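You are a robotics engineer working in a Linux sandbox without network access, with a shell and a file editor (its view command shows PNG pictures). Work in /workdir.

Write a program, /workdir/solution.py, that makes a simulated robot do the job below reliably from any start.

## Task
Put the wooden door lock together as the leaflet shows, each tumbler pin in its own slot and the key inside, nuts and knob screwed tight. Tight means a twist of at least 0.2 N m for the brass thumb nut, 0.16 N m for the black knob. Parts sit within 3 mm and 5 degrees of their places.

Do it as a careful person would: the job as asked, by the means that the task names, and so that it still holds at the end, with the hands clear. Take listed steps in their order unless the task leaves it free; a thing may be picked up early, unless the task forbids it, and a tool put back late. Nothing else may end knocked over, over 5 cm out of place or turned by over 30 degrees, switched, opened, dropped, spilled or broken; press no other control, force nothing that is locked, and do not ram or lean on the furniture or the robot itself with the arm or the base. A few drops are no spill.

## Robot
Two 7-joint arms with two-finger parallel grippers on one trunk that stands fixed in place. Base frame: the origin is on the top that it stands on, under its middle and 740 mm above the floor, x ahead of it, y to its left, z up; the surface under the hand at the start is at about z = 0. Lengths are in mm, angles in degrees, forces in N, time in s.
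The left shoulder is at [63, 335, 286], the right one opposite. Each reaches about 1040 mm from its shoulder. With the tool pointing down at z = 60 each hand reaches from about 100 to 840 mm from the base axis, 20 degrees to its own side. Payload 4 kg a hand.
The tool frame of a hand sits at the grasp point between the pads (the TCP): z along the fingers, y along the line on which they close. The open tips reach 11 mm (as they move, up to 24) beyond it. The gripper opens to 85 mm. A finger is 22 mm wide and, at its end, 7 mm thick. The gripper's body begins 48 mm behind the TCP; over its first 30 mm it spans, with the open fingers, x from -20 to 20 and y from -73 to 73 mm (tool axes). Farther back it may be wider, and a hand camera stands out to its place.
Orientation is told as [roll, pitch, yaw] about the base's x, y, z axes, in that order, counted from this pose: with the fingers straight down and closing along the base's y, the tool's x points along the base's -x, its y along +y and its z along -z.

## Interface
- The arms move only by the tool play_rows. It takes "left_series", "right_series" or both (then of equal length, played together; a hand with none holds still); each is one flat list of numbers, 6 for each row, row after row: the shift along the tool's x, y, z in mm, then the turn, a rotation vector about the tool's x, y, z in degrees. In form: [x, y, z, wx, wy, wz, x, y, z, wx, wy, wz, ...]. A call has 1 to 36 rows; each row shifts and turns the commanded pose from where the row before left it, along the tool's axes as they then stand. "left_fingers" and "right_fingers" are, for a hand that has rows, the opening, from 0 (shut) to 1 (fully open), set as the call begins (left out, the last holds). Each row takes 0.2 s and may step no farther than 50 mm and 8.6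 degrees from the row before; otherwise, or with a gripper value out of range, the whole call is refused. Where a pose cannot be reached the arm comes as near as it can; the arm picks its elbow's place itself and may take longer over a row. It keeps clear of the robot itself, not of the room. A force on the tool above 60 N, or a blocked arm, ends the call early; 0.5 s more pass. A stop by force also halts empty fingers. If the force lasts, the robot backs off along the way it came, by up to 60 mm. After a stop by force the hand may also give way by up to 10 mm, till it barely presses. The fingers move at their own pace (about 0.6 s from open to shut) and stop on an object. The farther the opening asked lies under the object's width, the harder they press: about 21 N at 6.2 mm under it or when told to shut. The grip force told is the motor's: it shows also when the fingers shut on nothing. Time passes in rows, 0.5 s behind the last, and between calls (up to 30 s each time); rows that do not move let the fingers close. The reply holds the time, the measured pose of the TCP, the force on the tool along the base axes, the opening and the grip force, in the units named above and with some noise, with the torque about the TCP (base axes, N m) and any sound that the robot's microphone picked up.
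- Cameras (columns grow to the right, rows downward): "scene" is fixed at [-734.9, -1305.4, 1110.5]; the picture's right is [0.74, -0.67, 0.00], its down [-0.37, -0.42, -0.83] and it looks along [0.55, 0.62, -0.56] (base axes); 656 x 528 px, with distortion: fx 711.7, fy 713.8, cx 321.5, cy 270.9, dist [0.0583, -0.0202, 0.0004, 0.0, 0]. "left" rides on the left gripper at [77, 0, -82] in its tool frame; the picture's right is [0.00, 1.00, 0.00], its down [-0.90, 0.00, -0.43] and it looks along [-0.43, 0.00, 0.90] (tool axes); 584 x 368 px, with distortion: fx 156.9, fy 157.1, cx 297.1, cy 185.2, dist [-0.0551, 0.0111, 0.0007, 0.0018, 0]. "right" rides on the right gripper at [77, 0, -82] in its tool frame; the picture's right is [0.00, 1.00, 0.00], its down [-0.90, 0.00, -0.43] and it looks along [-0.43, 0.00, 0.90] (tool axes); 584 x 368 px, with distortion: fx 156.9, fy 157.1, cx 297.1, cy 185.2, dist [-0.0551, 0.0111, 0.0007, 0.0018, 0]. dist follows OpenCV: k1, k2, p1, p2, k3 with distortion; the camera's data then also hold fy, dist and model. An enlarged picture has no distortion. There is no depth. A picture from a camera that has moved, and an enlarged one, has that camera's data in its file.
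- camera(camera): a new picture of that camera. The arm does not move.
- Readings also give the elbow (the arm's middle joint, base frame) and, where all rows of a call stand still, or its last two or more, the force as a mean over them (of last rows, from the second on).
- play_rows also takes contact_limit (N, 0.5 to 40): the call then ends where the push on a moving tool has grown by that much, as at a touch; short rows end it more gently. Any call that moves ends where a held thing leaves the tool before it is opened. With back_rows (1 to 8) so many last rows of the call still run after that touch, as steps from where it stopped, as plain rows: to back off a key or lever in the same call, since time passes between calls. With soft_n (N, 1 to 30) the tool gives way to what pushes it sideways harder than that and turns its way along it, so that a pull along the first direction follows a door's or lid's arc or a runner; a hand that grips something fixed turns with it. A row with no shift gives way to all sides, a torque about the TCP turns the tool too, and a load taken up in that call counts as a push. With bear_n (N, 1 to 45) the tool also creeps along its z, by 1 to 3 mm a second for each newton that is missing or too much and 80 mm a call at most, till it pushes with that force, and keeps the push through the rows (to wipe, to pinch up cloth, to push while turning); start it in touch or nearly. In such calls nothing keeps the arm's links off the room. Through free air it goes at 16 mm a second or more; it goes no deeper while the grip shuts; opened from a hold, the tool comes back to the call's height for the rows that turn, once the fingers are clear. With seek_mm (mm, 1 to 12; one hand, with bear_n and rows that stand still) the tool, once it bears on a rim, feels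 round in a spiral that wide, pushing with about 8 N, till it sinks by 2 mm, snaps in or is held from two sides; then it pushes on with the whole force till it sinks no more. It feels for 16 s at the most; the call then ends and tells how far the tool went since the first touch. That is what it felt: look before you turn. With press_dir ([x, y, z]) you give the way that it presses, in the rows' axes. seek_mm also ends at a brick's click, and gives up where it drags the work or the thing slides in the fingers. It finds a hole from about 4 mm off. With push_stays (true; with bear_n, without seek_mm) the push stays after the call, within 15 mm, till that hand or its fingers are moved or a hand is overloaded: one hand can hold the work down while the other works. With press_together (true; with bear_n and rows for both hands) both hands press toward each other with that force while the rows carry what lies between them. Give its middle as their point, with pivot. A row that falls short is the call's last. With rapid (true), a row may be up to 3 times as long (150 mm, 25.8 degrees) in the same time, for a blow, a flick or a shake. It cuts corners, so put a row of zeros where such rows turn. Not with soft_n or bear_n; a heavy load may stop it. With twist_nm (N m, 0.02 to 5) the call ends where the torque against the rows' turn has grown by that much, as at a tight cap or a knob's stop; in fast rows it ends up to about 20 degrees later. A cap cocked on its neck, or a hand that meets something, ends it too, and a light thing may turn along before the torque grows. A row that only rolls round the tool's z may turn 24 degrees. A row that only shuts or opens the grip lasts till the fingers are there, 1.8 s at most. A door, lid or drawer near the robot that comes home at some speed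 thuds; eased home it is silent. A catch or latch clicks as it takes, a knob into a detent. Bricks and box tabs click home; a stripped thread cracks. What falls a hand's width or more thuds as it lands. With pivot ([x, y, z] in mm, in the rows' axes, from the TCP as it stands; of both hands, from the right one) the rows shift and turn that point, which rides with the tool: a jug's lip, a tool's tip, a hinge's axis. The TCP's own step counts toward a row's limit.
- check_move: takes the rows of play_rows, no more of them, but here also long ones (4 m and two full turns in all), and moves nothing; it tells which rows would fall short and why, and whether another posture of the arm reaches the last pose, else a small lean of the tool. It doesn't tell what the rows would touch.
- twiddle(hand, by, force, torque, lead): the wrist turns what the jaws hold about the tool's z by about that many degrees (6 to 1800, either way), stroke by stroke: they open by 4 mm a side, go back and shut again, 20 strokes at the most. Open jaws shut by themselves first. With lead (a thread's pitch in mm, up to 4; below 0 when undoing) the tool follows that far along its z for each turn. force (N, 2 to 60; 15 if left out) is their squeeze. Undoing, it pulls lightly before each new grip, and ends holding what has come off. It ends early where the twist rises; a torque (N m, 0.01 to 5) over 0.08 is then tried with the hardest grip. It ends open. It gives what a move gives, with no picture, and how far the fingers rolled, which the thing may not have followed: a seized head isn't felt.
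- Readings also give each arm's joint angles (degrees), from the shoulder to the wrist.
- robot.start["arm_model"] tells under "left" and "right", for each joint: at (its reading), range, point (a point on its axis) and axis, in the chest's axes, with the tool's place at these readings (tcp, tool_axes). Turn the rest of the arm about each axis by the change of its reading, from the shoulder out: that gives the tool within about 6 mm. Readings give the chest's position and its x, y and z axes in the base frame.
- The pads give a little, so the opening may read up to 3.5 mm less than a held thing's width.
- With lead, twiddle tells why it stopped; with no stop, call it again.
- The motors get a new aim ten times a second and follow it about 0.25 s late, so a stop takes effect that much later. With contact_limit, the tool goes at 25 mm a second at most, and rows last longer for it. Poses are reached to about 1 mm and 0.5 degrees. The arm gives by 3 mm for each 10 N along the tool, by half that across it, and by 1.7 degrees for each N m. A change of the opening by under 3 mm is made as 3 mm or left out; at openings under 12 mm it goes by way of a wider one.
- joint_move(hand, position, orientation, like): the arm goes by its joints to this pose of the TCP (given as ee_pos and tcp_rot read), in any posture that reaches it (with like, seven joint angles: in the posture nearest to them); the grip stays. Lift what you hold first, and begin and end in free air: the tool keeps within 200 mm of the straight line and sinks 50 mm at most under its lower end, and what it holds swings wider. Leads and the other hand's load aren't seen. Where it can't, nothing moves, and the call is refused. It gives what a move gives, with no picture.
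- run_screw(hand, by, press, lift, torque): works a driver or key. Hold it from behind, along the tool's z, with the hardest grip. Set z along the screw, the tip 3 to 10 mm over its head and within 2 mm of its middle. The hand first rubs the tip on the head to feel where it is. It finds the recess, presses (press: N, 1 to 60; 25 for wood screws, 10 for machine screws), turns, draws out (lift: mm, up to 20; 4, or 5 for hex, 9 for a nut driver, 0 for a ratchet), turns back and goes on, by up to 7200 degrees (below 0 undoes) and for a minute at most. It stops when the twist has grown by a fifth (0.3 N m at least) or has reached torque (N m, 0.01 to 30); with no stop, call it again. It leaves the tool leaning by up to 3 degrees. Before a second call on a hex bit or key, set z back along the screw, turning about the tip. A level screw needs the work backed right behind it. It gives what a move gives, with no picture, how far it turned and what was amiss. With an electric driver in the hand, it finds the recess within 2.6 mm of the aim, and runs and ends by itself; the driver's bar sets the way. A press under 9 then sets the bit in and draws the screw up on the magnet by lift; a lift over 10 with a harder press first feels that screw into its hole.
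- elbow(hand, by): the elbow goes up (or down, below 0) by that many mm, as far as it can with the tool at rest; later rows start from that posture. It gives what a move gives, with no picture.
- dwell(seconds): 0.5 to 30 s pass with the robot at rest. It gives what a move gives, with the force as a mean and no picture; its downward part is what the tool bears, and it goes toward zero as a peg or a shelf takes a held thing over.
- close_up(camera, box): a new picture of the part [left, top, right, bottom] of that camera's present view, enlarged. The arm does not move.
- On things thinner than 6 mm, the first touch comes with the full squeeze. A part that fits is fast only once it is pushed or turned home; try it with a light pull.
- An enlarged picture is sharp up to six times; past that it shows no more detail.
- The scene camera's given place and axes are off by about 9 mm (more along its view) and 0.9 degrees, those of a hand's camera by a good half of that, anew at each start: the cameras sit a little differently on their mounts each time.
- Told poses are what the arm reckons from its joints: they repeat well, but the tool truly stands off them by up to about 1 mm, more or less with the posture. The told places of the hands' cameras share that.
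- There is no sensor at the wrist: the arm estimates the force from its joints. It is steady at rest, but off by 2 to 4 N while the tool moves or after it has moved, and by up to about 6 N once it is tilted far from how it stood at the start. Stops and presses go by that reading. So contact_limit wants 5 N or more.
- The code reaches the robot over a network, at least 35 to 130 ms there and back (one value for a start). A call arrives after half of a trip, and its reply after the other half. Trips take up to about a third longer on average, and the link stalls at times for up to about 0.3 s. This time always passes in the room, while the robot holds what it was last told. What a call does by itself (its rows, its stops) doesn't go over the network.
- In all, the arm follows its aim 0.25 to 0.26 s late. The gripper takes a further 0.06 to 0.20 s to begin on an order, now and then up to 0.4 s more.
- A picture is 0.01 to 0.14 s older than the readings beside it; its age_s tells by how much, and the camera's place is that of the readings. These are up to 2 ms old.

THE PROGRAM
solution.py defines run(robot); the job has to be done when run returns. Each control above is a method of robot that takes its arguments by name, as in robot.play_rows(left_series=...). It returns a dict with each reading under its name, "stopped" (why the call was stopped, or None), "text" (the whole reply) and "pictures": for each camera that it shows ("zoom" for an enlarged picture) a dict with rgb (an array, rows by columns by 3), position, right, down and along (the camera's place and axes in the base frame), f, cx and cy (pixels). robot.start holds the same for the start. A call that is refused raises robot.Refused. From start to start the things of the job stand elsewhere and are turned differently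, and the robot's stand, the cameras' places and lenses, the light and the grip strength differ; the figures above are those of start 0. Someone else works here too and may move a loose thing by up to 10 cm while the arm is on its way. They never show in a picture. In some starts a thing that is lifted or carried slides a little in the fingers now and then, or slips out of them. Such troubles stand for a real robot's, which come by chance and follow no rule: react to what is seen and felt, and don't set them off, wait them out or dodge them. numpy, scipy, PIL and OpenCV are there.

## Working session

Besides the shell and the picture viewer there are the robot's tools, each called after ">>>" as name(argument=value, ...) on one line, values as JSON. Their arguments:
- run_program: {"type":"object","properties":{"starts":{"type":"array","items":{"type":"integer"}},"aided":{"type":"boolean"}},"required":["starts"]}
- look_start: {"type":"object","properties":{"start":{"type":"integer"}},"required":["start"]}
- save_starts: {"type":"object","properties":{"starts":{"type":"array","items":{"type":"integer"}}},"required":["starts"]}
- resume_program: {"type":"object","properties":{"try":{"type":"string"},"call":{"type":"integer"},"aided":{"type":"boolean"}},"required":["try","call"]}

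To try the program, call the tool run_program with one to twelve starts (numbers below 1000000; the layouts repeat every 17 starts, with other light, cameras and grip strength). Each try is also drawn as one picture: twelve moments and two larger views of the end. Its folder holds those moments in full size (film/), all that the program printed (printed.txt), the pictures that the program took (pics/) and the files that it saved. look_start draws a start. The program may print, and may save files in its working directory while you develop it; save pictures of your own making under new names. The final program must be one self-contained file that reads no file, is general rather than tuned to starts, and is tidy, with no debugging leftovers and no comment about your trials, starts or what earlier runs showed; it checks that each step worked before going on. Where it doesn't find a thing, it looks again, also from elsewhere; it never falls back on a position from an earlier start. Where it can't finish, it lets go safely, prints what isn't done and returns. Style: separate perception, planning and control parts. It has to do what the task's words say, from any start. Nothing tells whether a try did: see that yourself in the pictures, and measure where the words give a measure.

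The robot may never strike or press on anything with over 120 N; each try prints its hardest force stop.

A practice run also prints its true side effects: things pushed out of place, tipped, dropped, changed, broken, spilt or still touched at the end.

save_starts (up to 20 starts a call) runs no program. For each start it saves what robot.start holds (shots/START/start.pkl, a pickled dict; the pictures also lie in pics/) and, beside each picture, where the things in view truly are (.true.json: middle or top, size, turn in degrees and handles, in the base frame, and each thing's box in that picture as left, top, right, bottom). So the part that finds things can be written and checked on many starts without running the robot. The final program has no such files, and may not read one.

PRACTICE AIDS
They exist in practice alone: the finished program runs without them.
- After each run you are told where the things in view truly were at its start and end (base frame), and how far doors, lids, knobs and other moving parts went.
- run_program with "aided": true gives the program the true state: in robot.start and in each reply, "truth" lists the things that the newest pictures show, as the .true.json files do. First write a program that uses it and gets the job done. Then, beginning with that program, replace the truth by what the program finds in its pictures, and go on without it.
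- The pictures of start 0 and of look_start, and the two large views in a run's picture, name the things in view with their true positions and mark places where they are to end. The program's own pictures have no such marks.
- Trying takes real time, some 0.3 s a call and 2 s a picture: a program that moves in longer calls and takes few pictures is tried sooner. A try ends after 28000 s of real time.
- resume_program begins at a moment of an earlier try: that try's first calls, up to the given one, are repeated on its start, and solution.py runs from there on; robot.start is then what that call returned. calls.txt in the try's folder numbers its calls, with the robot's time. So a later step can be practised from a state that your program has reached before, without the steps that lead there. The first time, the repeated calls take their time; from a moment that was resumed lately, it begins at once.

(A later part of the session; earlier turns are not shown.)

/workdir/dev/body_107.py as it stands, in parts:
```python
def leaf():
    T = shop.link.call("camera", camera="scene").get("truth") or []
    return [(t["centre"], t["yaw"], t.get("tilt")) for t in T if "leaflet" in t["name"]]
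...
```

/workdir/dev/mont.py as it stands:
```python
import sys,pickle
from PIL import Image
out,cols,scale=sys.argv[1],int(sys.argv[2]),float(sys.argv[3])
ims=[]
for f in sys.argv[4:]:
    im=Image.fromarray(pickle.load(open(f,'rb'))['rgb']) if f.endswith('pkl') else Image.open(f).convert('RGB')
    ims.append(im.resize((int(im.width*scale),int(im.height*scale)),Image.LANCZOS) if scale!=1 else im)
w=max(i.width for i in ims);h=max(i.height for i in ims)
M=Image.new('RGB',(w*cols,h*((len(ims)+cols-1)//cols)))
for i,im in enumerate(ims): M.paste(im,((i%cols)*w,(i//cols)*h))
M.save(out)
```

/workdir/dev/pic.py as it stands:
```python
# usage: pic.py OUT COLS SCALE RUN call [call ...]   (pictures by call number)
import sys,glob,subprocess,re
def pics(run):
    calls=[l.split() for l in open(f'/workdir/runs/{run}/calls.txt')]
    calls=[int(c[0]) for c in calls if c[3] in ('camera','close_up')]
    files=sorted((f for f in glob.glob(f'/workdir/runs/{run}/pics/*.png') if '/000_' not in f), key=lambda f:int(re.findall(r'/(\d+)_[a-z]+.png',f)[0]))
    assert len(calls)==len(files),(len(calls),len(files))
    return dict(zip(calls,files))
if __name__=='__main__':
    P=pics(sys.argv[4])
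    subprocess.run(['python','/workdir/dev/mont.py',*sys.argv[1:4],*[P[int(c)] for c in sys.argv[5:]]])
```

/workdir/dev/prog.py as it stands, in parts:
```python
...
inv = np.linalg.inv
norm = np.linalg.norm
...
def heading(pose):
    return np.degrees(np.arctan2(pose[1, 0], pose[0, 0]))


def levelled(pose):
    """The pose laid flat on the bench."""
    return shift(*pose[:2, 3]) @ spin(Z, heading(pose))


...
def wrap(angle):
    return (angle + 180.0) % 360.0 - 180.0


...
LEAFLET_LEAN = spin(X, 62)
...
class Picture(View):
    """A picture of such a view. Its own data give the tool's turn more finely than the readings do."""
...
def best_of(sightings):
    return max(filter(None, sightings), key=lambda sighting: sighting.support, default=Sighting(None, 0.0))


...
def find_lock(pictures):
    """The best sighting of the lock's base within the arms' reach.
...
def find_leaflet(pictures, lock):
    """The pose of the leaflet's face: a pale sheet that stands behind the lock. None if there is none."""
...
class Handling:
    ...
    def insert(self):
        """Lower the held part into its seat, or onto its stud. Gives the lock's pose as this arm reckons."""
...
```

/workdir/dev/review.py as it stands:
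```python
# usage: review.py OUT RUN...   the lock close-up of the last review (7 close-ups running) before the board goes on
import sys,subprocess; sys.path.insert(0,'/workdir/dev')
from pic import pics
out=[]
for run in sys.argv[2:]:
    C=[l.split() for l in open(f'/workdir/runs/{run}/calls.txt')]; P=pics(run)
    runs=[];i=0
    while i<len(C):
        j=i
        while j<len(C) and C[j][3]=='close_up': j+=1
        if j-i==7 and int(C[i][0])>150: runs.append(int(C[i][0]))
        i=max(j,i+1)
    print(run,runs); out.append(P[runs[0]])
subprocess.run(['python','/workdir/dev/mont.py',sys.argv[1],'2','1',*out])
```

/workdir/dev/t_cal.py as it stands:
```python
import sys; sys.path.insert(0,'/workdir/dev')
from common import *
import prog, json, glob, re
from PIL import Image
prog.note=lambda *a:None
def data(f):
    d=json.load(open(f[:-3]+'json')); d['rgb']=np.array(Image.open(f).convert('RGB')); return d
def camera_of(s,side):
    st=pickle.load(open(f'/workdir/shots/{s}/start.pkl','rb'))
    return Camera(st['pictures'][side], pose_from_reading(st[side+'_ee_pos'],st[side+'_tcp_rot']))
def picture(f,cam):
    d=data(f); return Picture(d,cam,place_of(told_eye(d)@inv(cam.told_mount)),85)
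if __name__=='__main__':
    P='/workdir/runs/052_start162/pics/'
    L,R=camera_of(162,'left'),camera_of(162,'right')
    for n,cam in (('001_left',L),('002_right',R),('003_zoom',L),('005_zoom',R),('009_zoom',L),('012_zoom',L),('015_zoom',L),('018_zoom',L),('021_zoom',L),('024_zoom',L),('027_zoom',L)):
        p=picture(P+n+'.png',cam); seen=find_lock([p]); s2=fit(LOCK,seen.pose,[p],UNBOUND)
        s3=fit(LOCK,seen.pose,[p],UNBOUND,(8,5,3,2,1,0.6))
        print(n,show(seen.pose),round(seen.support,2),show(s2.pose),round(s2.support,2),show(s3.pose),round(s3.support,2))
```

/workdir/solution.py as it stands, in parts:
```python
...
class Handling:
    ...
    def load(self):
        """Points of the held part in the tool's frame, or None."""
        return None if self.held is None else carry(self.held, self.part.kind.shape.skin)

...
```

>>> save_starts(starts=[5100,5101,5102,5103,5104,5105,5106,5107,5108,5109,5110,5111,5112,5113,5114,5115,5116,5117,5118,5119])

```text
shots/5100: start.pkl, pics/000_scene.true.json, pics/000_right.true.json, pics/000_left.true.json
shots/5101: start.pkl, pics/000_scene.true.json, pics/000_right.true.json, pics/000_left.true.json
shots/5102: start.pkl, pics/000_scene.true.json, pics/000_right.true.json, pics/000_left.true.json
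shots/5103: start.pkl, pics/000_scene.true.json, pics/000_right.true.json, pics/000_left.true.json
shots/5104: start.pkl, pics/000_scene.true.json, pics/000_right.true.json, pics/000_left.true.json
shots/5105: start.pkl, pics/000_scene.true.json, pics/000_right.true.json, pics/000_left.true.json
shots/5106: start.pkl, pics/000_scene.true.json, pics/000_right.true.json, pics/000_left.true.json
shots/5107: start.pkl, pics/000_scene.true.json, pics/000_right.true.json, pics/000_left.true.json
shots/5108: start.pkl, pics/000_scene.true.json, pics/000_right.true.json, pics/000_left.true.json
shots/5109: start.pkl, pics/000_scene.true.json, pics/000_right.true.json, pics/000_left.true.json
shots/5110: start.pkl, pics/000_scene.true.json, pics/000_right.true.json, pics/000_left.true.json
shots/5111: start.pkl, pics/000_scene.true.json, pics/000_right.true.json, pics/000_left.true.json
shots/5112: start.pkl, pics/000_scene.true.json, pics/000_right.true.json, pics/000_left.true.json
shots/5113: start.pkl, pics/000_scene.true.json, pics/000_right.true.json, pics/000_left.true.json
shots/5114: start.pkl, pics/000_scene.true.json, pics/000_right.true.json, pics/000_left.true.json
shots/5115: start.pkl, pics/000_scene.true.json, pics/000_right.true.json, pics/000_left.true.json
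shots/5116: start.pkl, pics/000_scene.true.json, pics/000_right.true.json, pics/000_left.true.json
shots/5117: start.pkl, pics/000_scene.true.json, pics/000_right.true.json, pics/000_left.true.json
shots/5118: start.pkl, pics/000_scene.true.json, pics/000_right.true.json, pics/000_left.true.json
shots/5119: start.pkl, pics/000_scene.true.json, pics/000_right.true.json, pics/000_left.true.json
```

>>> save_starts(starts=[5120,5121,5122,5123,5124,5125,5126,5127,5128,5129,5130,5131,5132,5133,5134,5135,5136,5137,5138,5139])

```text
shots/5120: start.pkl, pics/000_scene.true.json, pics/000_right.true.json, pics/000_left.true.json
shots/5121: start.pkl, pics/000_scene.true.json, pics/000_right.true.json, pics/000_left.true.json
shots/5122: start.pkl, pics/000_scene.true.json, pics/000_right.true.json, pics/000_left.true.json
shots/5123: start.pkl, pics/000_scene.true.json, pics/000_right.true.json, pics/000_left.true.json
shots/5124: start.pkl, pics/000_scene.true.json, pics/000_right.true.json, pics/000_left.true.json
shots/5125: start.pkl, pics/000_scene.true.json, pics/000_right.true.json, pics/000_left.true.json
shots/5126: start.pkl, pics/000_scene.true.json, pics/000_right.true.json, pics/000_left.true.json
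shots/5127: start.pkl, pics/000_scene.true.json, pics/000_right.true.json, pics/000_left.true.json
shots/5128: start.pkl, pics/000_scene.true.json, pics/000_right.true.json, pics/000_left.true.json
shots/5129: start.pkl, pics/000_scene.true.json, pics/000_right.true.json, pics/000_left.true.json
shots/5130: start.pkl, pics/000_scene.true.json, pics/000_right.true.json, pics/000_left.true.json
shots/5131: start.pkl, pics/000_scene.true.json, pics/000_right.true.json, pics/000_left.true.json
shots/5132: start.pkl, pics/000_scene.true.json, pics/000_right.true.json, pics/000_left.true.json
shots/5133: start.pkl, pics/000_scene.true.json, pics/000_right.true.json, pics/000_left.true.json
shots/5134: start.pkl, pics/000_scene.true.json, pics/000_right.true.json, pics/000_left.true.json
shots/5135: start.pkl, pics/000_scene.true.json, pics/000_right.true.json, pics/000_left.true.json
shots/5136: start.pkl, pics/000_scene.true.json, pics/000_right.true.json, pics/000_left.true.json
shots/5137: start.pkl, pics/000_scene.true.json, pics/000_right.true.json, pics/000_left.true.json
shots/5138: start.pkl, pics/000_scene.true.json, pics/000_right.true.json, pics/000_left.true.json
shots/5139: start.pkl, pics/000_scene.true.json, pics/000_right.true.json, pics/000_left.true.json
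```

```bash
cd /workdir; cmp solution.py dev/final_053.py && echo restored; python - <<'EOF'
import pickle,json,numpy as np
L=pickle.load(open('dev/locks.pkl','rb')); print(type(L)); 
for k,v in (L.items() if isinstance(L,dict) else enumerate(L)): print(k,np.round(v,1).tolist() if not isinstance(v,tuple) else v)
print([t for t in json.load(open('shots/5100/pics/000_scene.true.json'))['things'] if 'leaf' in t['name']])
EOF
grep -n "LEAFLET\|SHEET" src/a_models.py
```

```text
restored
<class 'dict'>
0 [[0.0, 1.0, -0.0, 346.5], [-1.0, 0.0, -0.0, -236.7], [-0.0, 0.0, 1.0, -5.1], [0.0, 0.0, 0.0, 1.0]]
1 [[1.0, -0.0, -0.0, 591.4], [0.0, 1.0, 0.0, -3.5], [0.0, -0.0, 1.0, -6.8], [0.0, 0.0, 0.0, 1.0]]
2 [[-0.0, 1.0, 0.0, 340.7], [-1.0, -0.0, 0.0, -140.3], [0.0, -0.0, 1.0, 6.9], [0.0, 0.0, 0.0, 1.0]]
3 [[-0.0, 1.0, 0.0, 338.1], [-1.0, -0.0, -0.0, -133.1], [-0.0, -0.0, 1.0, -1.7], [0.0, 0.0, 0.0, 1.0]]
4 [[1.0, 0.0, 0.0, 480.3], [-0.0, 1.0, 0.0, -11.4], [-0.0, -0.0, 1.0, -7.8], [0.0, 0.0, 0.0, 1.0]]
5 [[1.0, 0.0, 0.0, 581.1], [-0.0, 1.0, -0.0, -3.1], [-0.0, 0.0, 1.0, -1.2], [0.0, 0.0, 0.0, 1.0]]
6 [[1.0, -0.0, 0.0, 588.3], [0.0, 1.0, 0.0, -8.2], [-0.0, -0.0, 1.0, -1.1], [0.0, 0.0, 0.0, 1.0]]
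7 [[0.0, 1.0, 0.0, 339.7], [-1.0, 0.0, -0.0, -238.7], [-0.0, -0.0, 1.0, -5.4], [0.0, 0.0, 0.0, 1.0]]
8 [[1.0, 0.0, 0.0, 591.4], [-0.0, 1.0, -0.0, -0.9], [-0.0, 0.0, 1.0, -0.9], [0.0, 0.0, 0.0, 1.0]]
9 [[0.0, 1.0, -0.0, 342.7], [-1.0, 0.0, -0.0, -135.6], [-0.0, 0.0, 1.0, 0.4], [0.0, 0.0, 0.0, 1.0]]
10 [[-0.0, 1.0, -0.0, 351.5], [-1.0, -0.0, 0.0, -135.1], [0.0, 0.0, 1.0, -5.9], [0.0, 0.0, 0.0, 1.0]]
11 [[-0.0, 1.0, -0.0, 342.1], [-1.0, -0.0, 0.0, -241.9], [0.0, 0.0, 1.0, 1.7], [0.0, 0.0, 0.0, 1.0]]
12 [[-0.0, 1.0, 0.0, 342.1], [-1.0, -0.0, 0.0, -138.5], [0.0, -0.0, 1.0, -2.1], [0.0, 0.0, 0.0, 1.0]]
13 [[0.0, 1.0, -0.0, 347.3], [-1.0, 0.0, -0.0, -189.2], [-0.0, 0.0, 1.0, -5.5], [0.0, 0.0, 0.0, 1.0]]
14 [[0.0, 1.0, 0.0, 340.1], [-1.0, 0.0, -0.0, -145.3], [-0.0, -0.0, 1.0, 3.9], [0.0, 0.0, 0.0, 1.0]]
15 [[0.0, 1.0, 0.0, 343.1], [-1.0, 0.0, 0.0, 256.7], [0.0, -0.0, 1.0, 2.7], [0.0, 0.0, 0.0, 1.0]]
16 [[-0.0, 1.0, 0.0, 295.5], [-1.0, -0.0, 0.0, -142.4], [0.0, -0.0, 1.0, -5.0], [0.0, 0.0, 0.0, 1.0]]
[{'name': 'lock leaflet', 'centre': [678.0, -223.0, 133.0], 'size': [420.0, 193.0, 265.0], 'yaw': -89.0, 'tilt': 0, 'foot_top_z': [0.0, 265.0], 'box': [354, 127, 517, 274]}]
359:SHEET = Shape(boxes=[(-210, 210, 2, 297, -1.5, 0)], step=6.0)
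360:LEAFLET = Shape(boxes=[(-212, 212, 0, 299, -150, 1)])
361:LEAFLET_LEAN = spin(X, 62)
362:LEAFLET_DEPTH = 205.0
```

```bash
cd /workdir; cat > dev/t_bear.py <<'EOF'
import sys; sys.path.insert(0,'/workdir/dev')
from t_cal import *
LOCKS=pickle.load(open('/workdir/dev/locks.pkl','rb'))
for s in map(int,sys.argv[1:]):
    st=pickle.load(open(f'/workdir/shots/{s}/start.pkl','rb')); t=time.time()
    P=[Picture(st['pictures'][k],camera_of(s,k),np.array(st[k+'_ee_pos'],float),85) for k in ('left','right')]
    rough=[find_lock([p]) for p in P]; ref=LOCKS[s%17]
    txt=' | '.join('%.2f d%4.0f a%4.0f'%(r.support,norm((r.pose-ref)[:2,3]),wrap(heading(r.pose)-heading(ref))) if r.support else '   none' for r in rough)
    best=best_of(rough); leaf=find_leaflet(P,levelled(best.pose))
    T=[t for c in ('scene','left','right') for t in json.load(open(f'/workdir/shots/{s}/pics/000_{c}.true.json'))['things'] if 'leaflet' in t['name']]
    e='None' if leaf is None else 'no truth' if not T else '%s a%.0f'%(np.round((inv(levelled(leaf@inv(LEAFLET_LEAN)))@np.r_[T[0]['centre'],1])[:2]),wrap(heading(leaf@inv(LEAFLET_LEAN))-T[0]['yaw']))
    print(s,s%17,txt,'| leaflet',e,'%.0fs'%(time.time()-t),flush=True)
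EOF
OMP_NUM_THREADS=1 timeout 570 python dev/t_bear.py $(seq 5100 5119) > /tmp/b1.txt 2>&1 & OMP_NUM_THREADS=1 timeout 570 python dev/t_bear.py $(seq 5120 5139) > /tmp/b2.txt 2>&1; wait; cat /tmp/b1.txt /tmp/b2.txt
```

```text
5100 0 0.39 d  27 a 180 | 0.81 d   2 a  -0 | leaflet [-0. 99.] a-1 52s
5101 1 0.66 d   7 a  -1 | 0.79 d  12 a  -0 | leaflet [-14.  95.] a1 20s
5102 2 0.79 d   6 a   0 | 0.89 d   4 a  -0 | leaflet [-1. 96.] a-0 19s
5103 3 0.80 d   7 a   0 | 0.89 d   9 a   0 | leaflet [ 3. 95.] a1 20s
5104 4 0.79 d  16 a  -0 | 0.79 d  11 a   0 | leaflet [  0. 108.] a0 17s
5105 5 0.75 d  10 a  -0 | 0.68 d   6 a  -0 | leaflet [  4. 101.] a-0 22s
5106 6 0.75 d   5 a  -0 | 0.81 d   3 a   0 | leaflet [ 10. 103.] a-1 20s
5107 7 0.80 d   7 a  -0 | 0.85 d  12 a  -0 | leaflet no truth 17s
5108 8 0.66 d   6 a   0 | 0.69 d  15 a   0 | leaflet [  5. 102.] a0 18s
5109 9 0.73 d   4 a  -0 | 0.94 d  11 a  -0 | leaflet [-2. 95.] a1 18s
5110 10 0.83 d   8 a   1 | 0.76 d  10 a   1 | leaflet [-1. 93.] a1 13s
5111 11 0.79 d   7 a  -0 | 0.83 d   5 a   0 | leaflet [-15. 100.] a-1 16s
5112 12 0.75 d   7 a   0 | 0.87 d   5 a   0 | leaflet [-1. 96.] a1 12s
5113 13 0.41 d   4 a 178 | 0.76 d  10 a   0 | leaflet [ 0. 98.] a-1 38s
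5114 14 0.87 d  15 a  -0 | 0.77 d   7 a  -0 | leaflet [ 1. 96.] a4 15s
5115 15 0.81 d  15 a   0 | 0.80 d   3 a  -1 | leaflet no truth 10s
5116 16 0.81 d   6 a  -0 | 0.85 d   9 a   0 | leaflet [-2. 99.] a1 13s
5117 0 0.79 d   5 a  -0 | 0.90 d   9 a  -0 | leaflet [-7. 94.] a-1 16s
5118 1 0.80 d  13 a  -1 | 0.68 d   2 a  -1 | leaflet [  6. 104.] a1 23s
5119 2 0.78 d   1 a   1 | 0.86 d   8 a   0 | leaflet [-1. 97.] a-0 18s
5120 3 0.85 d   8 a  -0 | 0.90 d  15 a  -0 | leaflet [-7. 97.] a-1 30s
5121 4 0.83 d   6 a  -0 | 0.71 d  17 a   1 | leaflet [ -3. 104.] a-0 18s
5122 5 0.82 d  10 a   0 | 0.77 d   7 a   1 | leaflet [ 6. 90.] a-4 19s
5123 6 0.80 d   4 a  -1 | 0.76 d  16 a  -0 | leaflet [ 8. 92.] a1 32s
5124 7 0.52 d   5 a-180 | 0.86 d   9 a   1 | leaflet [ -1. 100.] a-0 43s
5125 8 0.75 d   5 a   0 | 0.48 d  19 a   2 | leaflet [ 2. 96.] a-0 43s
5126 9 0.73 d  10 a  -0 | 0.83 d   8 a  -0 | leaflet [-9. 95.] a-1 27s
5127 10 0.50 d  41 a 180 | 0.86 d  14 a   1 | leaflet [  5. 102.] a0 42s
5128 11 0.84 d  11 a  -0 | 0.82 d   8 a   0 | leaflet [-14. 101.] a-1 14s
5129 12 0.82 d   2 a  -0 | 0.89 d  10 a  -0 | leaflet [ 8. 98.] a0 11s
5130 13 0.45 d   4 a 179 | 0.84 d   4 a  -1 | leaflet [-3. 90.] a1 28s
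5131 14 0.85 d  11 a  -1 | 0.87 d  13 a  -0 | leaflet [  8. 101.] a0 13s
5132 15 0.83 d   5 a   0 | 0.79 d   1 a  -1 | leaflet no truth 15s
5133 16 0.81 d   8 a   0 | 0.91 d  10 a   0 | leaflet [ -1. 106.] a1 33s
5134 0 0.44 d  38 a 179 | 0.81 d   7 a  -1 | leaflet [-7. 93.] a-1 44s
5135 1 0.55 d   7 a 180 | 0.73 d   2 a  -1 | leaflet [  5. 100.] a1 44s
5136 2 0.77 d  11 a   0 | 0.83 d   4 a   1 | leaflet [ 1. 95.] a0 15s
5137 3 0.66 d  16 a  -0 | 0.83 d   4 a   0 | leaflet [ 4. 98.] a-1 15s
5138 4 0.78 d  10 a  -0 | 0.78 d   9 a   0 | leaflet [ 6. 98.] a-0 14s
5139 5 0.73 d   7 a  -0 | 0.71 d  15 a  -0 | leaflet [  0. 101.] a-0 18s
```

```bash
cd /workdir; cmp solution.py dev/final_053.py && echo same; df -h /workdir | tail -1
```

```text
same
/dev/vda        252G   21G   61G  26% /
```

>>> run_program(starts=[175,176,177,178,179,180,181,182,183,184,185,186])

```text
start 175: the program ran to its end; ended at 1959 s after 1214 calls; force stops 0; side effects: none; picture: runs/059_start175/film.png
truly, at the start (base frame, mm): notched sliding bar middle [149.0, 89.0, 18.0], turned 90.0 degrees; red tumbler pin middle [299.0, 38.0, 12.0], turned -176.0 degrees; cream tumbler pin middle [222.0, -42.0, 12.0], turned -23.0 degrees; black tumbler pin middle [384.0, -185.0, 12.0], turned 50.0 degrees; yellow tumbler pin middle [296.0, 134.0, 12.0], turned -24.0 degrees; toothed wooden key middle [379.0, 18.0, 6.0], turned 98.0 degrees; lock front board middle [926.0, -122.0, 15.0], turned -6.0 degrees; brass thumb nut middle [625.0, 109.0, 7.0], turned -5.0 degrees; brass thumb nut middle [896.0, 213.0, 7.0], turned -31.0 degrees; brass thumb nut middle [559.0, 143.0, 7.0], turned -67.0 degrees; brass thumb nut middle [638.0, -153.0, 7.0], turned 159.0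 degrees; black knob middle [-12.0, 122.0, 16.0], turned 67.0 degrees; lock leaflet middle [558.0, 312.0, 133.0], turned -2.0 degrees
truly, at the end (base frame, mm): notched sliding bar middle [604.0, -35.0, 42.0], turned 0.0 degrees; red tumbler pin middle [545.0, 9.0, 36.0], turned -1.0 degrees; cream tumbler pin middle [575.0, 10.0, 36.0], turned 0.0 degrees; black tumbler pin middle [605.0, 9.0, 36.0], turned -1.0 degrees; yellow tumbler pin middle [635.0, 9.0, 36.0], turned -1.0 degrees; toothed wooden key middle [542.0, 8.0, 42.0], turned 0.0 degrees; lock front board middle [590.0, -4.0, 64.0], turned 0.0 degrees; brass thumb nut middle [678.0, 54.0, 68.0], turned 19.0 degrees; brass thumb nut middle [502.0, -64.0, 68.0], turned -98.0 degrees; brass thumb nut middle [502.0, 54.0, 68.0], turned -103.0 degrees; brass thumb nut middle [678.0, -64.0, 68.0], turned 143.0 degrees; black knob middle [734.0, -36.0, 64.0], turned -38.0 degrees; lock leaflet middle [558.0, 312.0, 133.0], turned -2.0 degrees
The nut bears a twist of 0.54 N m.
The nut bears a twist of 0.54 N m.
The nut bears a twist of 0.55 N m.
The nut bears a twist of 0.49 N m.
The knob bears a twist of 0.47 N m.
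All parts of the lock are in.

start 176: the program ran to its end; ended at 2165 s after 1516 calls; force stops 0; side effects: none; picture: runs/059_start176/film.png
truly, at the start (base frame, mm): notched sliding bar middle [122.0, -57.0, 18.0], turned 81.0 degrees; red tumbler pin middle [283.0, -210.0, 12.0], turned -94.0 degrees; cream tumbler pin middle [302.0, -44.0, 12.0], turned 32.0 degrees; black tumbler pin middle [281.0, 117.0, 12.0], turned -79.0 degrees; yellow tumbler pin middle [215.0, 85.0, 12.0], turned -179.0 degrees; toothed wooden key middle [393.0, -12.0, 6.0], turned 102.0 degrees; lock front board middle [918.0, -53.0, 15.0], turned -75.0 degrees; brass thumb nut middle [769.0, 313.0, 7.0], turned -39.0 degrees; brass thumb nut middle [527.0, 144.0, 7.0], turned -3.0 degrees; brass thumb nut middle [737.0, 174.0, 7.0], turned -134.0 degrees; brass thumb nut middle [615.0, 147.0, 7.0], turned -123.0 degrees; black knob middle [158.0, 190.0, 16.0], turned 147.0 degrees; lock leaflet middle [481.0, 309.0, 133.0], turned 1.0 degrees
truly, at the end (base frame, mm): notched sliding bar middle [603.0, -34.0, 42.0], turned 0.0 degrees; red tumbler pin middle [545.0, 10.0, 36.0], turned -1.0 degrees; cream tumbler pin middle [575.0, 10.0, 36.0], turned -1.0 degrees; black tumbler pin middle [605.0, 10.0, 36.0], turned -1.0 degrees; toothed wooden key middle [541.0, 8.0, 42.0], turned 0.0 degrees; lock front board middle [589.0, -5.0, 64.0], turned 0.0 degrees; brass thumb nut middle [502.0, -64.0, 69.0], turned -105.0 degrees; brass thumb nut middle [502.0, 54.0, 69.0], turned -17.0 degrees; brass thumb nut middle [678.0, 54.0, 68.0], turned -166.0 degrees; brass thumb nut middle [678.0, -64.0, 68.0], turned -144.0 degrees; black knob middle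 [733.0, -34.0, 64.0], turned 103.0 degrees; lock leaflet middle [481.0, 309.0, 133.0], turned 1.0 degrees
Trying again: the right arm was stopped: stopped in row 5 (right hand): the held thing left the tool; the commanded pose is now the measured one.
The nut bears a twist of 0.41 N m.
The nut bears a twist of 0.42 N m.
The nut bears a twist of 0.39 N m.
The nut bears a twist of 0.35 N m.
The knob bears a twist of 0.28 N m.
All parts of the lock are in.

start 177: the program ran to its end; ended at 1756 s after 1118 calls; force stops 0; side effects: none; picture: runs/059_start177/film.png
truly, at the start (base frame, mm): notched sliding bar middle [375.0, 155.0, 18.0], turned 0.0 degrees; red tumbler pin middle [513.0, -111.0, 12.0], turned -161.0 degrees; cream tumbler pin middle [352.0, 345.0, 12.0], turned 63.0 degrees; black tumbler pin middle [357.0, 246.0, 12.0], turned 85.0 degrees; yellow tumbler pin middle [201.0, -73.0, 12.0], turned -105.0 degrees; toothed wooden key middle [284.0, 89.0, 6.0], turned -4.0 degrees; lock front board middle [326.0, -588.0, 15.0], turned 170.0 degrees; brass thumb nut middle [499.0, -327.0, 7.0], turned -19.0 degrees; brass thumb nut middle [476.0, -263.0, 7.0], turned -178.0 degrees; brass thumb nut middle [571.0, -494.0, 7.0], turned 99.0 degrees; brass thumb nut middle [558.0, -440.0, 7.0], turned 49.0 degrees; black knob middle [574.0, 200.0, 16.0], turned 150.0 degrees; cover bead middle [345.0, -731.0, 6.0], turned 0.0 degrees; cover bead middle [345.0, -795.0, 6.0], turned 0.0 degrees; corner peg middle [472.0, -869.0, 35.0], turned -90.0 degrees; button peg middle [508.0, -869.0, 27.0], turned -90.0 degrees
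truly, at the end (base frame, mm): notched sliding bar middle [315.0, -254.0, 42.0], turned -90.0 degrees; red tumbler pin middle [360.0, -195.0, 36.0], turned -91.0 degrees; cream tumbler pin middle [360.0, -225.0, 36.0], turned -91.0 degrees; black tumbler pin middle [359.0, -255.0, 36.0], turned -91.0 degrees; yellow tumbler pin middle [359.0, -285.0, 36.0], turned -91.0 degrees; toothed wooden key middle [357.0, -191.0, 42.0], turned -90.0 degrees; lock front board middle [346.0, -240.0, 64.0], turned -90.0 degrees; brass thumb nut middle [286.0, -328.0, 68.0], turned -92.0 degrees; brass thumb nut middle [404.0, -152.0, 69.0], turned -179.0 degrees; brass thumb nut middle [286.0, -152.0, 68.0], turned 131.0 degrees; brass thumb nut middle [404.0, -328.0, 68.0], turned 39.0 degrees; black knob middle [315.0, -384.0, 64.0], turned -45.0 degrees
The nut bears a twist of 0.44 N m.
Trying again: the nut has been moved.
The nut bears a twist of 0.44 N m.
The nut bears a twist of 0.46 N m.
The nut bears a twist of 0.41 N m.
The knob bears a twist of 0.54 N m.
All parts of the lock are in.

start 178: the program ran to its end; ended at 2079 s after 1340 calls; force stops 0; side effects: none; picture: runs/059_start178/film.png
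truly, at the start (base frame, mm): notched sliding bar middle [136.0, 51.0, 18.0], turned 91.0 degrees; red tumbler pin middle [411.0, 80.0, 12.0], turned 175.0 degrees; cream tumbler pin middle [321.0, 107.0, 12.0], turned -114.0 degrees; black tumbler pin middle [354.0, 3.0, 12.0], turned -106.0 degrees; yellow tumbler pin middle [218.0, 45.0, 12.0], turned 178.0 degrees; toothed wooden key middle [398.0, -163.0, 6.0], turned -70.0 degrees; lock front board middle [928.0, -18.0, 15.0], turned -5.0 degrees; brass thumb nut middle [762.0, 223.0, 7.0], turned -66.0 degrees; brass thumb nut middle [476.0, 145.0, 7.0], turned 28.0 degrees; brass thumb nut middle [849.0, 173.0, 7.0], turned -128.0 degrees; brass thumb nut middle [712.0, -181.0, 7.0], turned 176.0 degrees; black knob middle [168.0, -133.0, 16.0], turned 79.0 degrees; lock leaflet middle [516.0, 324.0, 133.0], turned -2.0 degrees
truly, at the end (base frame, mm): notched sliding bar middle [603.0, -35.0, 42.0], turned 0.0 degrees; red tumbler pin middle [545.0, 10.0, 36.0], turned -1.0 degrees; cream tumbler pin middle [575.0, 10.0, 36.0], turned -1.0 degrees; black tumbler pin middle [605.0, 10.0, 36.0], turned -1.0 degrees; yellow tumbler pin middle [635.0, 10.0, 36.0], turned -1.0 degrees; toothed wooden key middle [540.0, 7.0, 42.0], turned 0.0 degrees; lock front board middle [590.0, -5.0, 64.0], turned 0.0 degrees; brass thumb nut middle [502.0, -64.0, 68.0], turned 168.0 degrees; brass thumb nut middle [502.0, 54.0, 69.0], turned 7.0 degrees; brass thumb nut middle [678.0, 54.0, 68.0], turned -168.0 degrees; brass thumb nut middle [678.0, -64.0, 68.0], turned 164.0 degrees; black knob middle [733.0, -35.0, 64.0], turned 124.0 degrees; lock leaflet middle [516.0, 324.0, 133.0], turned -2.0 degrees
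The nut bears a twist of 0.41 N m.
The nut bears a twist of 0.44 N m.
Trying again: the nut has been moved.
The nut bears a twist of 0.45 N m.
The nut bears a twist of 0.43 N m.
The knob bears a twist of 0.42 N m.
All parts of the lock are in.

start 179: the program ran to its end; ended at 1672 s after 1086 calls; force stops 0; side effects: none; picture: runs/059_start179/film.png
truly, at the start (base frame, mm): notched sliding bar middle [360.0, 271.0, 18.0], turned -1.0 degrees; red tumbler pin middle [167.0, 54.0, 12.0], turned -117.0 degrees; cream tumbler pin middle [475.0, 355.0, 12.0], turned 94.0 degrees; black tumbler pin middle [241.0, 347.0, 12.0], turned -71.0 degrees; yellow tumbler pin middle [331.0, 192.0, 12.0], turned 107.0 degrees; toothed wooden key middle [403.0, 48.0, 6.0], turned -170.0 degrees; lock front board middle [302.0, -462.0, 15.0], turned 73.0 degrees; brass thumb nut middle [575.0, -429.0, 7.0], turned -132.0 degrees; brass thumb nut middle [496.0, -275.0, 7.0], turned 27.0 degrees; brass thumb nut middle [470.0, -73.0, 7.0], turned -99.0 degrees; brass thumb nut middle [494.0, -175.0, 7.0], turned 33.0 degrees; black knob middle [323.0, 409.0, 16.0], turned -80.0 degrees; lock leaflet middle [641.0, -85.0, 133.0], turned -89.0 degrees
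truly, at the end (base frame, mm): notched sliding bar middle [315.0, -155.0, 42.0], turned -90.0 degrees; red tumbler pin middle [360.0, -95.0, 36.0], turned -90.0 degrees; cream tumbler pin middle [359.0, -125.0, 36.0], turned -90.0 degrees; black tumbler pin middle [361.0, -155.0, 36.0], turned -90.0 degrees; yellow tumbler pin middle [359.0, -185.0, 36.0], turned -90.0 degrees; toothed wooden key middle [357.0, -91.0, 42.0], turned -90.0 degrees; lock front board middle [345.0, -140.0, 64.0], turned -90.0 degrees; brass thumb nut middle [404.0, -228.0, 68.0], turned -121.0 degrees; brass thumb nut middle [286.0, -52.0, 69.0], turned 81.0 degrees; brass thumb nut middle [404.0, -52.0, 69.0], turned -93.0 degrees; brass thumb nut middle [286.0, -228.0, 68.0], turned -19.0 degrees; black knob middle [314.0, -285.0, 64.0], turned -156.0 degrees
Trying again: the left arm was stopped: stopped (left hand): the held thing left the tool; the commanded pose is now the measured one.
The nut bears a twist of 0.33 N m.
The nut bears a twist of 0.32 N m.
The nut bears a twist of 0.30 N m.
The nut bears a twist of 0.38 N m.
The knob bears a twist of 0.31 N m.
All parts of the lock are in.

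start 180: the program ran to its end; ended at 1863 s after 1230 calls; force stops 0; side effects: none; picture: runs/059_start180/film.png
truly, at the start (base frame, mm): notched sliding bar middle [484.0, 288.0, 18.0], turned -5.0 degrees; red tumbler pin middle [155.0, 214.0, 12.0], turned 167.0 degrees; cream tumbler pin middle [518.0, 450.0, 12.0], turned 124.0 degrees; black tumbler pin middle [192.0, 333.0, 12.0], turned -108.0 degrees; yellow tumbler pin middle [336.0, 410.0, 12.0], turned -156.0 degrees; toothed wooden key middle [302.0, 97.0, 6.0], turned 16.0 degrees; lock front board middle [237.0, -427.0, 15.0], turned -103.0 degrees; brass thumb nut middle [498.0, -124.0, 7.0], turned 142.0 degrees; brass thumb nut middle [507.0, -279.0, 7.0], turned 156.0 degrees; brass thumb nut middle [428.0, -457.0, 7.0], turned -42.0 degrees; brass thumb nut middle [642.0, -410.0, 7.0], turned -123.0 degrees; black knob middle [482.0, 51.0, 16.0], turned 31.0 degrees; lock leaflet middle [654.0, -131.0, 133.0], turned -86.0 degrees
truly, at the end (base frame, mm): notched sliding bar middle [315.0, -154.0, 42.0], turned -90.0 degrees; cream tumbler pin middle [360.0, -125.0, 36.0], turned -90.0 degrees; yellow tumbler pin middle [360.0, -185.0, 36.0], turned -90.0 degrees; toothed wooden key middle [356.0, -92.0, 42.0], turned -90.0 degrees; lock front board middle [344.0, -140.0, 64.0], turned -90.0 degrees; brass thumb nut middle [404.0, -52.0, 69.0], turned 134.0 degrees; brass thumb nut middle [404.0, -228.0, 69.0], turned 155.0 degrees; brass thumb nut middle [286.0, -228.0, 69.0], turned -5.0 degrees; brass thumb nut middle [286.0, -52.0, 69.0], turned 6.0 degrees; black knob middle [314.0, -284.0, 64.0], turned 0.0 degrees
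Trying again: the red pin has been moved.
The nut bears a twist of 0.24 N m.
The nut bears a twist of 0.29 N m.
The nut bears a twist of 0.29 N m.
The nut bears a twist of 0.26 N m.
The nut bears a twist of 0.31 N m.
The knob bears a twist of 0.20 N m.
All parts of the lock are in.

start 181: the program ran to its end; ended at 1991 s after 1332 calls; force stops 0; side effects: none; picture: runs/059_start181/film.png
truly, at the start (base frame, mm): notched sliding bar middle [419.0, 335.0, 18.0], turned -13.0 degrees; red tumbler pin middle [218.0, -156.0, 12.0], turned -153.0 degrees; cream tumbler pin middle [386.0, 101.0, 12.0], turned -67.0 degrees; black tumbler pin middle [131.0, 201.0, 12.0], turned 126.0 degrees; yellow tumbler pin middle [506.0, 110.0, 12.0], turned 18.0 degrees; toothed wooden key middle [518.0, -124.0, 6.0], turned -89.0 degrees; lock front board middle [294.0, -569.0, 15.0], turned 124.0 degrees; brass thumb nut middle [196.0, -269.0, 7.0], turned -143.0 degrees; brass thumb nut middle [500.0, -345.0, 7.0], turned -16.0 degrees; brass thumb nut middle [459.0, -510.0, 7.0], turned 25.0 degrees; brass thumb nut middle [650.0, -470.0, 7.0], turned 167.0 degrees; black knob middle [218.0, 102.0, 16.0], turned 177.0 degrees; lock leaflet middle [670.0, -166.0, 133.0], turned -93.0 degrees; cover bead middle [345.0, -731.0, 6.0], turned 0.0 degrees
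truly, at the end (base frame, mm): notched sliding bar middle [315.0, -257.0, 42.0], turned -90.0 degrees; cream tumbler pin middle [360.0, -225.0, 36.0], turned -90.0 degrees; yellow tumbler pin middle [360.0, -285.0, 36.0], turned -90.0 degrees; toothed wooden key middle [357.0, -192.0, 42.0], turned -90.0 degrees; lock front board middle [345.0, -240.0, 64.0], turned -90.0 degrees; brass thumb nut middle [286.0, -152.0, 69.0], turned -148.0 degrees; brass thumb nut middle [404.0, -152.0, 69.0], turned -5.0 degrees; brass thumb nut middle [286.0, -328.0, 68.0], turned 38.0 degrees; brass thumb nut middle [404.0, -328.0, 68.0], turned 158.0 degrees; black knob middle [314.0, -387.0, 64.0], turned 87.0 degrees
Trying again: the right arm was stopped: stopped in row 5 (right hand): the held thing left the tool; the commanded pose is now the measured one.
The nut bears a twist of 0.40 N m.
The nut bears a twist of 0.35 N m.
The nut bears a twist of 0.37 N m.
The nut bears a twist of 0.35 N m.
The knob bears a twist of 0.32 N m.
The knob bears a twist of 0.32 N m.
All parts of the lock are in.

start 182: the program ran to its end; ended at 1935 s after 1212 calls; force stops 0; side effects: none; picture: runs/059_start182/film.png
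truly, at the start (base frame, mm): notched sliding bar middle [418.0, 392.0, 18.0], turned -166.0 degrees; red tumbler pin middle [408.0, 205.0, 12.0], turned -101.0 degrees; cream tumbler pin middle [218.0, 13.0, 12.0], turned -49.0 degrees; black tumbler pin middle [208.0, 250.0, 12.0], turned -28.0 degrees; yellow tumbler pin middle [470.0, -58.0, 12.0], turned -4.0 degrees; toothed wooden key middle [385.0, 99.0, 6.0], turned -4.0 degrees; lock front board middle [279.0, -448.0, 15.0], turned -69.0 degrees; brass thumb nut middle [534.0, -24.0, 7.0], turned 7.0 degrees; brass thumb nut middle [528.0, -138.0, 7.0], turned -69.0 degrees; brass thumb nut middle [516.0, -318.0, 7.0], turned -25.0 degrees; brass thumb nut middle [159.0, -228.0, 7.0], turned -78.0 degrees; black knob middle [610.0, 221.0, 16.0], turned -106.0 degrees; lock leaflet middle [679.0, -141.0, 133.0], turned -91.0 degrees; cover bead middle [345.0, -631.0, 6.0], turned 0.0 degrees
truly, at the end (base frame, mm): notched sliding bar middle [315.0, -154.0, 42.0], turned -90.0 degrees; red tumbler pin middle [360.0, -95.0, 36.0], turned -90.0 degrees; cream tumbler pin middle [360.0, -125.0, 36.0], turned -90.0 degrees; black tumbler pin middle [360.0, -155.0, 36.0], turned -90.0 degrees; yellow tumbler pin middle [360.0, -185.0, 36.0], turned -90.0 degrees; toothed wooden key middle [358.0, -92.0, 42.0], turned -90.0 degrees; lock front board middle [346.0, -140.0, 64.0], turned 90.0 degrees; brass thumb nut middle [286.0, -228.0, 68.0], turned -46.0 degrees; brass thumb nut middle [404.0, -52.0, 69.0], turned -72.0 degrees; brass thumb nut middle [404.0, -228.0, 68.0], turned -36.0 degrees; brass thumb nut middle [286.0, -52.0, 68.0], turned -87.0 degrees; black knob middle [314.0, -284.0,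 64.0], turned -153.0 degrees
The nut bears a twist of 0.48 N m.
The nut bears a twist of 0.46 N m.
The nut bears a twist of 0.48 N m.
The nut bears a twist of 0.50 N m.
The knob bears a twist of 0.31 N m.
All parts of the lock are in.

start 183: the program ran to its end; ended at 2700 s after 2104 calls; force stops 0; side effects: none; picture: runs/059_start183/film.png
truly, at the start (base frame, mm): notched sliding bar middle [393.0, 312.0, 18.0], turned -3.0 degrees; red tumbler pin middle [480.0, 97.0, 12.0], turned -120.0 degrees; cream tumbler pin middle [233.0, 173.0, 12.0], turned -108.0 degrees; black tumbler pin middle [219.0, 45.0, 12.0], turned -54.0 degrees; yellow tumbler pin middle [422.0, 404.0, 12.0], turned 36.0 degrees; toothed wooden key middle [389.0, 17.0, 6.0], turned 4.0 degrees; lock front board middle [482.0, -523.0, 15.0], turned -20.0 degrees; brass thumb nut middle [488.0, -280.0, 7.0], turned -88.0 degrees; brass thumb nut middle [478.0, -177.0, 7.0], turned -43.0 degrees; brass thumb nut middle [209.0, -406.0, 7.0], turned -38.0 degrees; brass thumb nut middle [480.0, -354.0, 7.0], turned 39.0 degrees; black knob middle [476.0, 234.0, 16.0], turned -91.0 degrees; lock leaflet middle [665.0, -114.0, 133.0], turned -93.0 degrees; cover bead middle [345.0, -681.0, 6.0], turned 0.0 degrees; button peg middle [508.0, -819.0, 27.0], turned -90.0 degrees; corner peg middle [472.0, -819.0, 35.0], turned -90.0 degrees
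truly, at the end (base frame, mm): notched sliding bar middle [315.0, -205.0, 42.0], turned -90.0 degrees; red tumbler pin middle [359.0, -145.0, 36.0], turned -90.0 degrees; cream tumbler pin middle [361.0, -175.0, 36.0], turned -90.0 degrees; black tumbler pin middle [360.0, -205.0, 36.0], turned -90.0 degrees; yellow tumbler pin middle [360.0, -235.0, 36.0], turned -90.0 degrees; toothed wooden key middle [357.0, -141.0, 42.0], turned -90.0 degrees; lock front board middle [345.0, -190.0, 64.0], turned 90.0 degrees; brass thumb nut middle [286.0, -278.0, 69.0], turned -112.0 degrees; brass thumb nut middle [404.0, -102.0, 69.0], turned -45.0 degrees; brass thumb nut middle [286.0, -102.0, 69.0], turned -11.0 degrees; brass thumb nut middle [404.0, -278.0, 69.0], turned 33.0 degrees; black knob middle [314.0, -335.0, 64.0], turned -151.0 degrees
Trying again: the fingers met something on their way to the front board.
The nut bears a twist of 0.24 N m.
The nut bears a twist of 0.31 N m.
The nut bears a twist of 0.21 N m.
The nut bears a twist of 0.28 N m.
The nut bears a twist of 0.21 N m.
The nut bears a twist of 0.25 N m.
The nut bears a twist of 0.20 N m.
The nut bears a twist of 0.28 N m.
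The knob bears a twist of 0.25 N m.
All parts of the lock are in.

start 184: the program ran to its end; ended at 2043 s after 1269 calls; force stops 0; side effects: none; picture: runs/059_start184/film.png
truly, at the start (base frame, mm): notched sliding bar middle [492.0, 299.0, 18.0], turned 26.0 degrees; red tumbler pin middle [416.0, 160.0, 12.0], turned -20.0 degrees; cream tumbler pin middle [421.0, 436.0, 12.0], turned 118.0 degrees; black tumbler pin middle [195.0, -84.0, 12.0], turned 31.0 degrees; yellow tumbler pin middle [180.0, 247.0, 12.0], turned 138.0 degrees; toothed wooden key middle [365.0, 70.0, 6.0], turned -2.0 degrees; lock front board middle [243.0, -417.0, 15.0], turned 110.0 degrees; brass thumb nut middle [481.0, -156.0, 7.0], turned -147.0 degrees; brass thumb nut middle [454.0, -289.0, 7.0], turned 37.0 degrees; brass thumb nut middle [562.0, -463.0, 7.0], turned 169.0 degrees; brass thumb nut middle [647.0, -376.0, 7.0], turned -1.0 degrees; black knob middle [220.0, 362.0, 16.0], turned -60.0 degrees; cover bead middle [345.0, -631.0, 6.0], turned 0.0 degrees; corner peg middle [472.0, -769.0, 35.0], turned -90.0 degrees; button peg middle [508.0, -769.0, 27.0], turned -90.0 degrees; cover bead middle [345.0, -695.0, 6.0], turned 0.0 degrees
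truly, at the end (base frame, mm): notched sliding bar middle [315.0, -156.0, 42.0], turned -90.0 degrees; red tumbler pin middle [360.0, -95.0, 36.0], turned -89.0 degrees; cream tumbler pin middle [360.0, -125.0, 36.0], turned -90.0 degrees; black tumbler pin middle [359.0, -155.0, 36.0], turned -89.0 degrees; yellow tumbler pin middle [360.0, -185.0, 36.0], turned -90.0 degrees; toothed wooden key middle [357.0, -91.0, 42.0], turned -90.0 degrees; lock front board middle [345.0, -140.0, 64.0], turned 90.0 degrees; brass thumb nut middle [404.0, -52.0, 69.0], turned -141.0 degrees; brass thumb nut middle [286.0, -228.0, 69.0], turned 48.0 degrees; brass thumb nut middle [404.0, -228.0, 69.0], turned 177.0 degrees; brass thumb nut middle [286.0, -52.0, 69.0], turned 93.0 degrees; black knob middle [315.0, -286.0, 64.0], turned 31.0 degrees; louvre slat middle [320.0, -760.0, 30.0], turned 76.0 degrees
Trying again: the bar can't be made out in the hand.
The nut bears a twist of 0.30 N m.
The nut bears a twist of 0.32 N m.
The nut bears a twist of 0.30 N m.
The nut bears a twist of 0.32 N m.
The knob bears a twist of 0.41 N m.
The knob bears a twist of 0.40 N m.
All parts of the lock are in.

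start 185: the program ran to its end; ended at 1692 s after 1085 calls; force stops 0; side effects: none; picture: runs/059_start185/film.png
truly, at the start (base frame, mm): notched sliding bar middle [274.0, 706.0, 18.0], turned -88.0 degrees; red tumbler pin middle [564.0, 598.0, 12.0], turned 176.0 degrees; cream tumbler pin middle [180.0, 613.0, 12.0], turned -9.0 degrees; black tumbler pin middle [362.0, 817.0, 12.0], turned -27.0 degrees; yellow tumbler pin middle [452.0, 856.0, 12.0], turned -137.0 degrees; toothed wooden key middle [386.0, 486.0, 6.0], turned 167.0 degrees; lock front board middle [186.0, 0.0, 15.0], turned -118.0 degrees; brass thumb nut middle [480.0, 312.0, 7.0], turned 110.0 degrees; brass thumb nut middle [484.0, 176.0, 7.0], turned 54.0 degrees; brass thumb nut middle [479.0, 18.0, 7.0], turned 120.0 degrees; brass thumb nut middle [515.0, -48.0, 7.0], turned -134.0 degrees; black knob middle [413.0, 694.0, 16.0], turned 115.0 degrees; lock leaflet middle [656.0, 318.0, 133.0], turned -88.0 degrees
truly, at the end (base frame, mm): notched sliding bar middle [315.0, 245.0, 42.0], turned -90.0 degrees; red tumbler pin middle [360.0, 305.0, 36.0], turned -90.0 degrees; cream tumbler pin middle [360.0, 275.0, 36.0], turned -89.0 degrees; black tumbler pin middle [361.0, 245.0, 36.0], turned -90.0 degrees; yellow tumbler pin middle [360.0, 215.0, 36.0], turned -89.0 degrees; toothed wooden key middle [357.0, 308.0, 42.0], turned -90.0 degrees; lock front board middle [345.0, 260.0, 64.0], turned -90.0 degrees; brass thumb nut middle [404.0, 348.0, 69.0], turned 103.0 degrees; brass thumb nut middle [404.0, 172.0, 69.0], turned 45.0 degrees; brass thumb nut middle [286.0, 172.0, 69.0], turned 107.0 degrees; brass thumb nut middle [286.0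, 348.0, 69.0], turned -107.0 degrees; black knob middle [314.0, 115.0, 64.0], turned 25.0 degrees; louvre slat middle [320.0, -360.0, 30.0], turned 76.0 degrees; louvre slat middle [320.0, -390.0, 30.0], turned 76.0 degrees; louvre slat middle [320.0, -420.0, 30.0], turned 76.0 degrees; louvre slat middle [320.0, -450.0, 30.0], turned 76.0 degrees
The nut bears a twist of 0.29 N m.
The nut bears a twist of 0.37 N m.
Trying again: the nut has been moved.
The nut bears a twist of 0.38 N m.
The nut bears a twist of 0.33 N m.
The knob bears a twist of 0.29 N m.
All parts of the lock are in.

start 186: the program ran to its end; ended at 1928 s after 1145 calls; force stops 0; side effects: none; picture: runs/059_start186/film.png
truly, at the start (base frame, mm): notched sliding bar middle [428.0, 344.0, 18.0], turned -14.0 degrees; red tumbler pin middle [388.0, 188.0, 12.0], turned 132.0 degrees; cream tumbler pin middle [273.0, 191.0, 12.0], turned -88.0 degrees; black tumbler pin middle [189.0, 354.0, 12.0], turned -143.0 degrees; yellow tumbler pin middle [204.0, 120.0, 12.0], turned -14.0 degrees; toothed wooden key middle [364.0, 57.0, 6.0], turned -1.0 degrees; lock front board middle [222.0, -434.0, 15.0], turned 73.0 degrees; brass thumb nut middle [546.0, -389.0, 7.0], turned -87.0 degrees; brass thumb nut middle [486.0, -149.0, 7.0], turned -160.0 degrees; brass thumb nut middle [473.0, -232.0, 7.0], turned 10.0 degrees; brass thumb nut middle [443.0, -280.0, 7.0], turned 180.0 degrees; black knob middle [472.0, 129.0, 16.0], turned -54.0 degrees; lock leaflet middle [631.0, -89.0, 133.0], turned -91.0 degrees
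truly, at the end (base frame, mm): notched sliding bar middle [265.0, -155.0, 42.0], turned -90.0 degrees; red tumbler pin middle [309.0, -95.0, 36.0], turned -90.0 degrees; cream tumbler pin middle [310.0, -125.0, 36.0], turned -90.0 degrees; black tumbler pin middle [309.0, -155.0, 36.0], turned -90.0 degrees; yellow tumbler pin middle [311.0, -185.0, 36.0], turned -90.0 degrees; toothed wooden key middle [307.0, -91.0, 42.0], turned -90.0 degrees; lock front board middle [295.0, -140.0, 64.0], turned 90.0 degrees; brass thumb nut middle [236.0, -52.0, 69.0], turned -47.0 degrees; brass thumb nut middle [354.0, -52.0, 69.0], turned -165.0 degrees; brass thumb nut middle [236.0, -228.0, 69.0], turned -23.0 degrees; brass thumb nut middle [354.0, -228.0, 69.0], turned 177.0 degrees; black knob middle [265.0, -285.0, 64.0], turned -99.0 degrees; louvre slat middle [270.0, -760.0, 30.0], turned 76.0 degrees; cover bead middle [295.0, -631.0, 6.0], turned 0.0 degrees; louvre slat middle [270.0, -790.0, 30.0], turned 76.0 degrees; cover bead middle [295.0, -695.0, 6.0], turned 0.0 degrees
Trying again: the bar has been moved.
The nut bears a twist of 0.27 N m.
The nut bears a twist of 0.25 N m.
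The nut bears a twist of 0.31 N m.
The nut bears a twist of 0.28 N m.
The knob bears a twist of 0.24 N m.
All parts of the lock are in.
```

```bash
cd /workdir; OMP_NUM_THREADS=1 python dev/review.py /tmp/rev.png 059_start176 059_start180 059_start181 059_start183 059_start184 059_start186; python dev/mont.py /tmp/ends.png 6 0.5 $(for r in runs/055_* runs/059_*; do ls $r/film/11_*; done); python - <<'EOF'
import glob,collections
tot=collections.Counter()
for f in sorted(glob.glob('/workdir/runs/055_*/printed.txt')+glob.glob('/workdir/runs/059_*/printed.txt')):
    t=open(f).read(); c=dict(drop=t.count('left the tool'),moved=t.count('been moved'),met=t.count('met something'),other=t.count('Trying again')-t.count('left the tool')-t.count('been moved')-t.count('met something'))
    tot.update(c); tot['runs with drop']+=c['drop']>0; print(f.split('/')[-2],c)
print(tot)
EOF
```

```text
059_start176 [249]
059_start180 [241]
059_start181 [249]
059_start183 [209, 227]
059_start184 [225]
059_start186 [253]
055_start162 {'drop': 0, 'moved': 0, 'met': 0, 'other': 0}
055_start164 {'drop': 1, 'moved': 1, 'met': 0, 'other': 0}
055_start165 {'drop': 3, 'moved': 1, 'met': 0, 'other': 0}
055_start166 {'drop': 0, 'moved': 1, 'met': 0, 'other': 0}
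055_start167 {'drop': 3, 'moved': 1, 'met': 0, 'other': 0}
055_start168 {'drop': 0, 'moved': 1, 'met': 0, 'other': 0}
055_start169 {'drop': 3, 'moved': 0, 'met': 1, 'other': 0}
055_start170 {'drop': 0, 'moved': 1, 'met': 0, 'other': 0}
055_start171 {'drop': 0, 'moved': 1, 'met': 0, 'other': 0}
055_start172 {'drop': 1, 'moved': 0, 'met': 0, 'other': 0}
055_start173 {'drop': 0, 'moved': 0, 'met': 0, 'other': 0}
055_start174 {'drop': 1, 'moved': 1, 'met': 0, 'other': 0}
059_start175 {'drop': 0, 'moved': 0, 'met': 0, 'other': 0}
059_start176 {'drop': 1, 'moved': 0, 'met': 0, 'other': 0}
059_start177 {'drop': 0, 'moved': 1, 'met': 0, 'other': 0}
059_start178 {'drop': 0, 'moved': 1, 'met': 0, 'other': 0}
059_start179 {'drop': 1, 'moved': 0, 'met': 0, 'other': 0}
059_start180 {'drop': 0, 'moved': 1, 'met': 0, 'other': 0}
059_start181 {'drop': 1, 'moved': 0, 'met': 0, 'other': 0}
059_start182 {'drop': 0, 'moved': 0, 'met': 0, 'other': 0}
059_start183 {'drop': 0, 'moved': 0, 'met': 1, 'other': 0}
059_start184 {'drop': 0, 'moved': 0, 'met': 0, 'other': 1}
059_start185 {'drop': 0, 'moved': 1, 'met': 0, 'other': 0}
059_start186 {'drop': 0, 'moved': 1, 'met': 0, 'other': 0}
Counter({'drop': 15, 'moved': 13, 'runs with drop': 9, 'met': 2, 'other': 1})
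```

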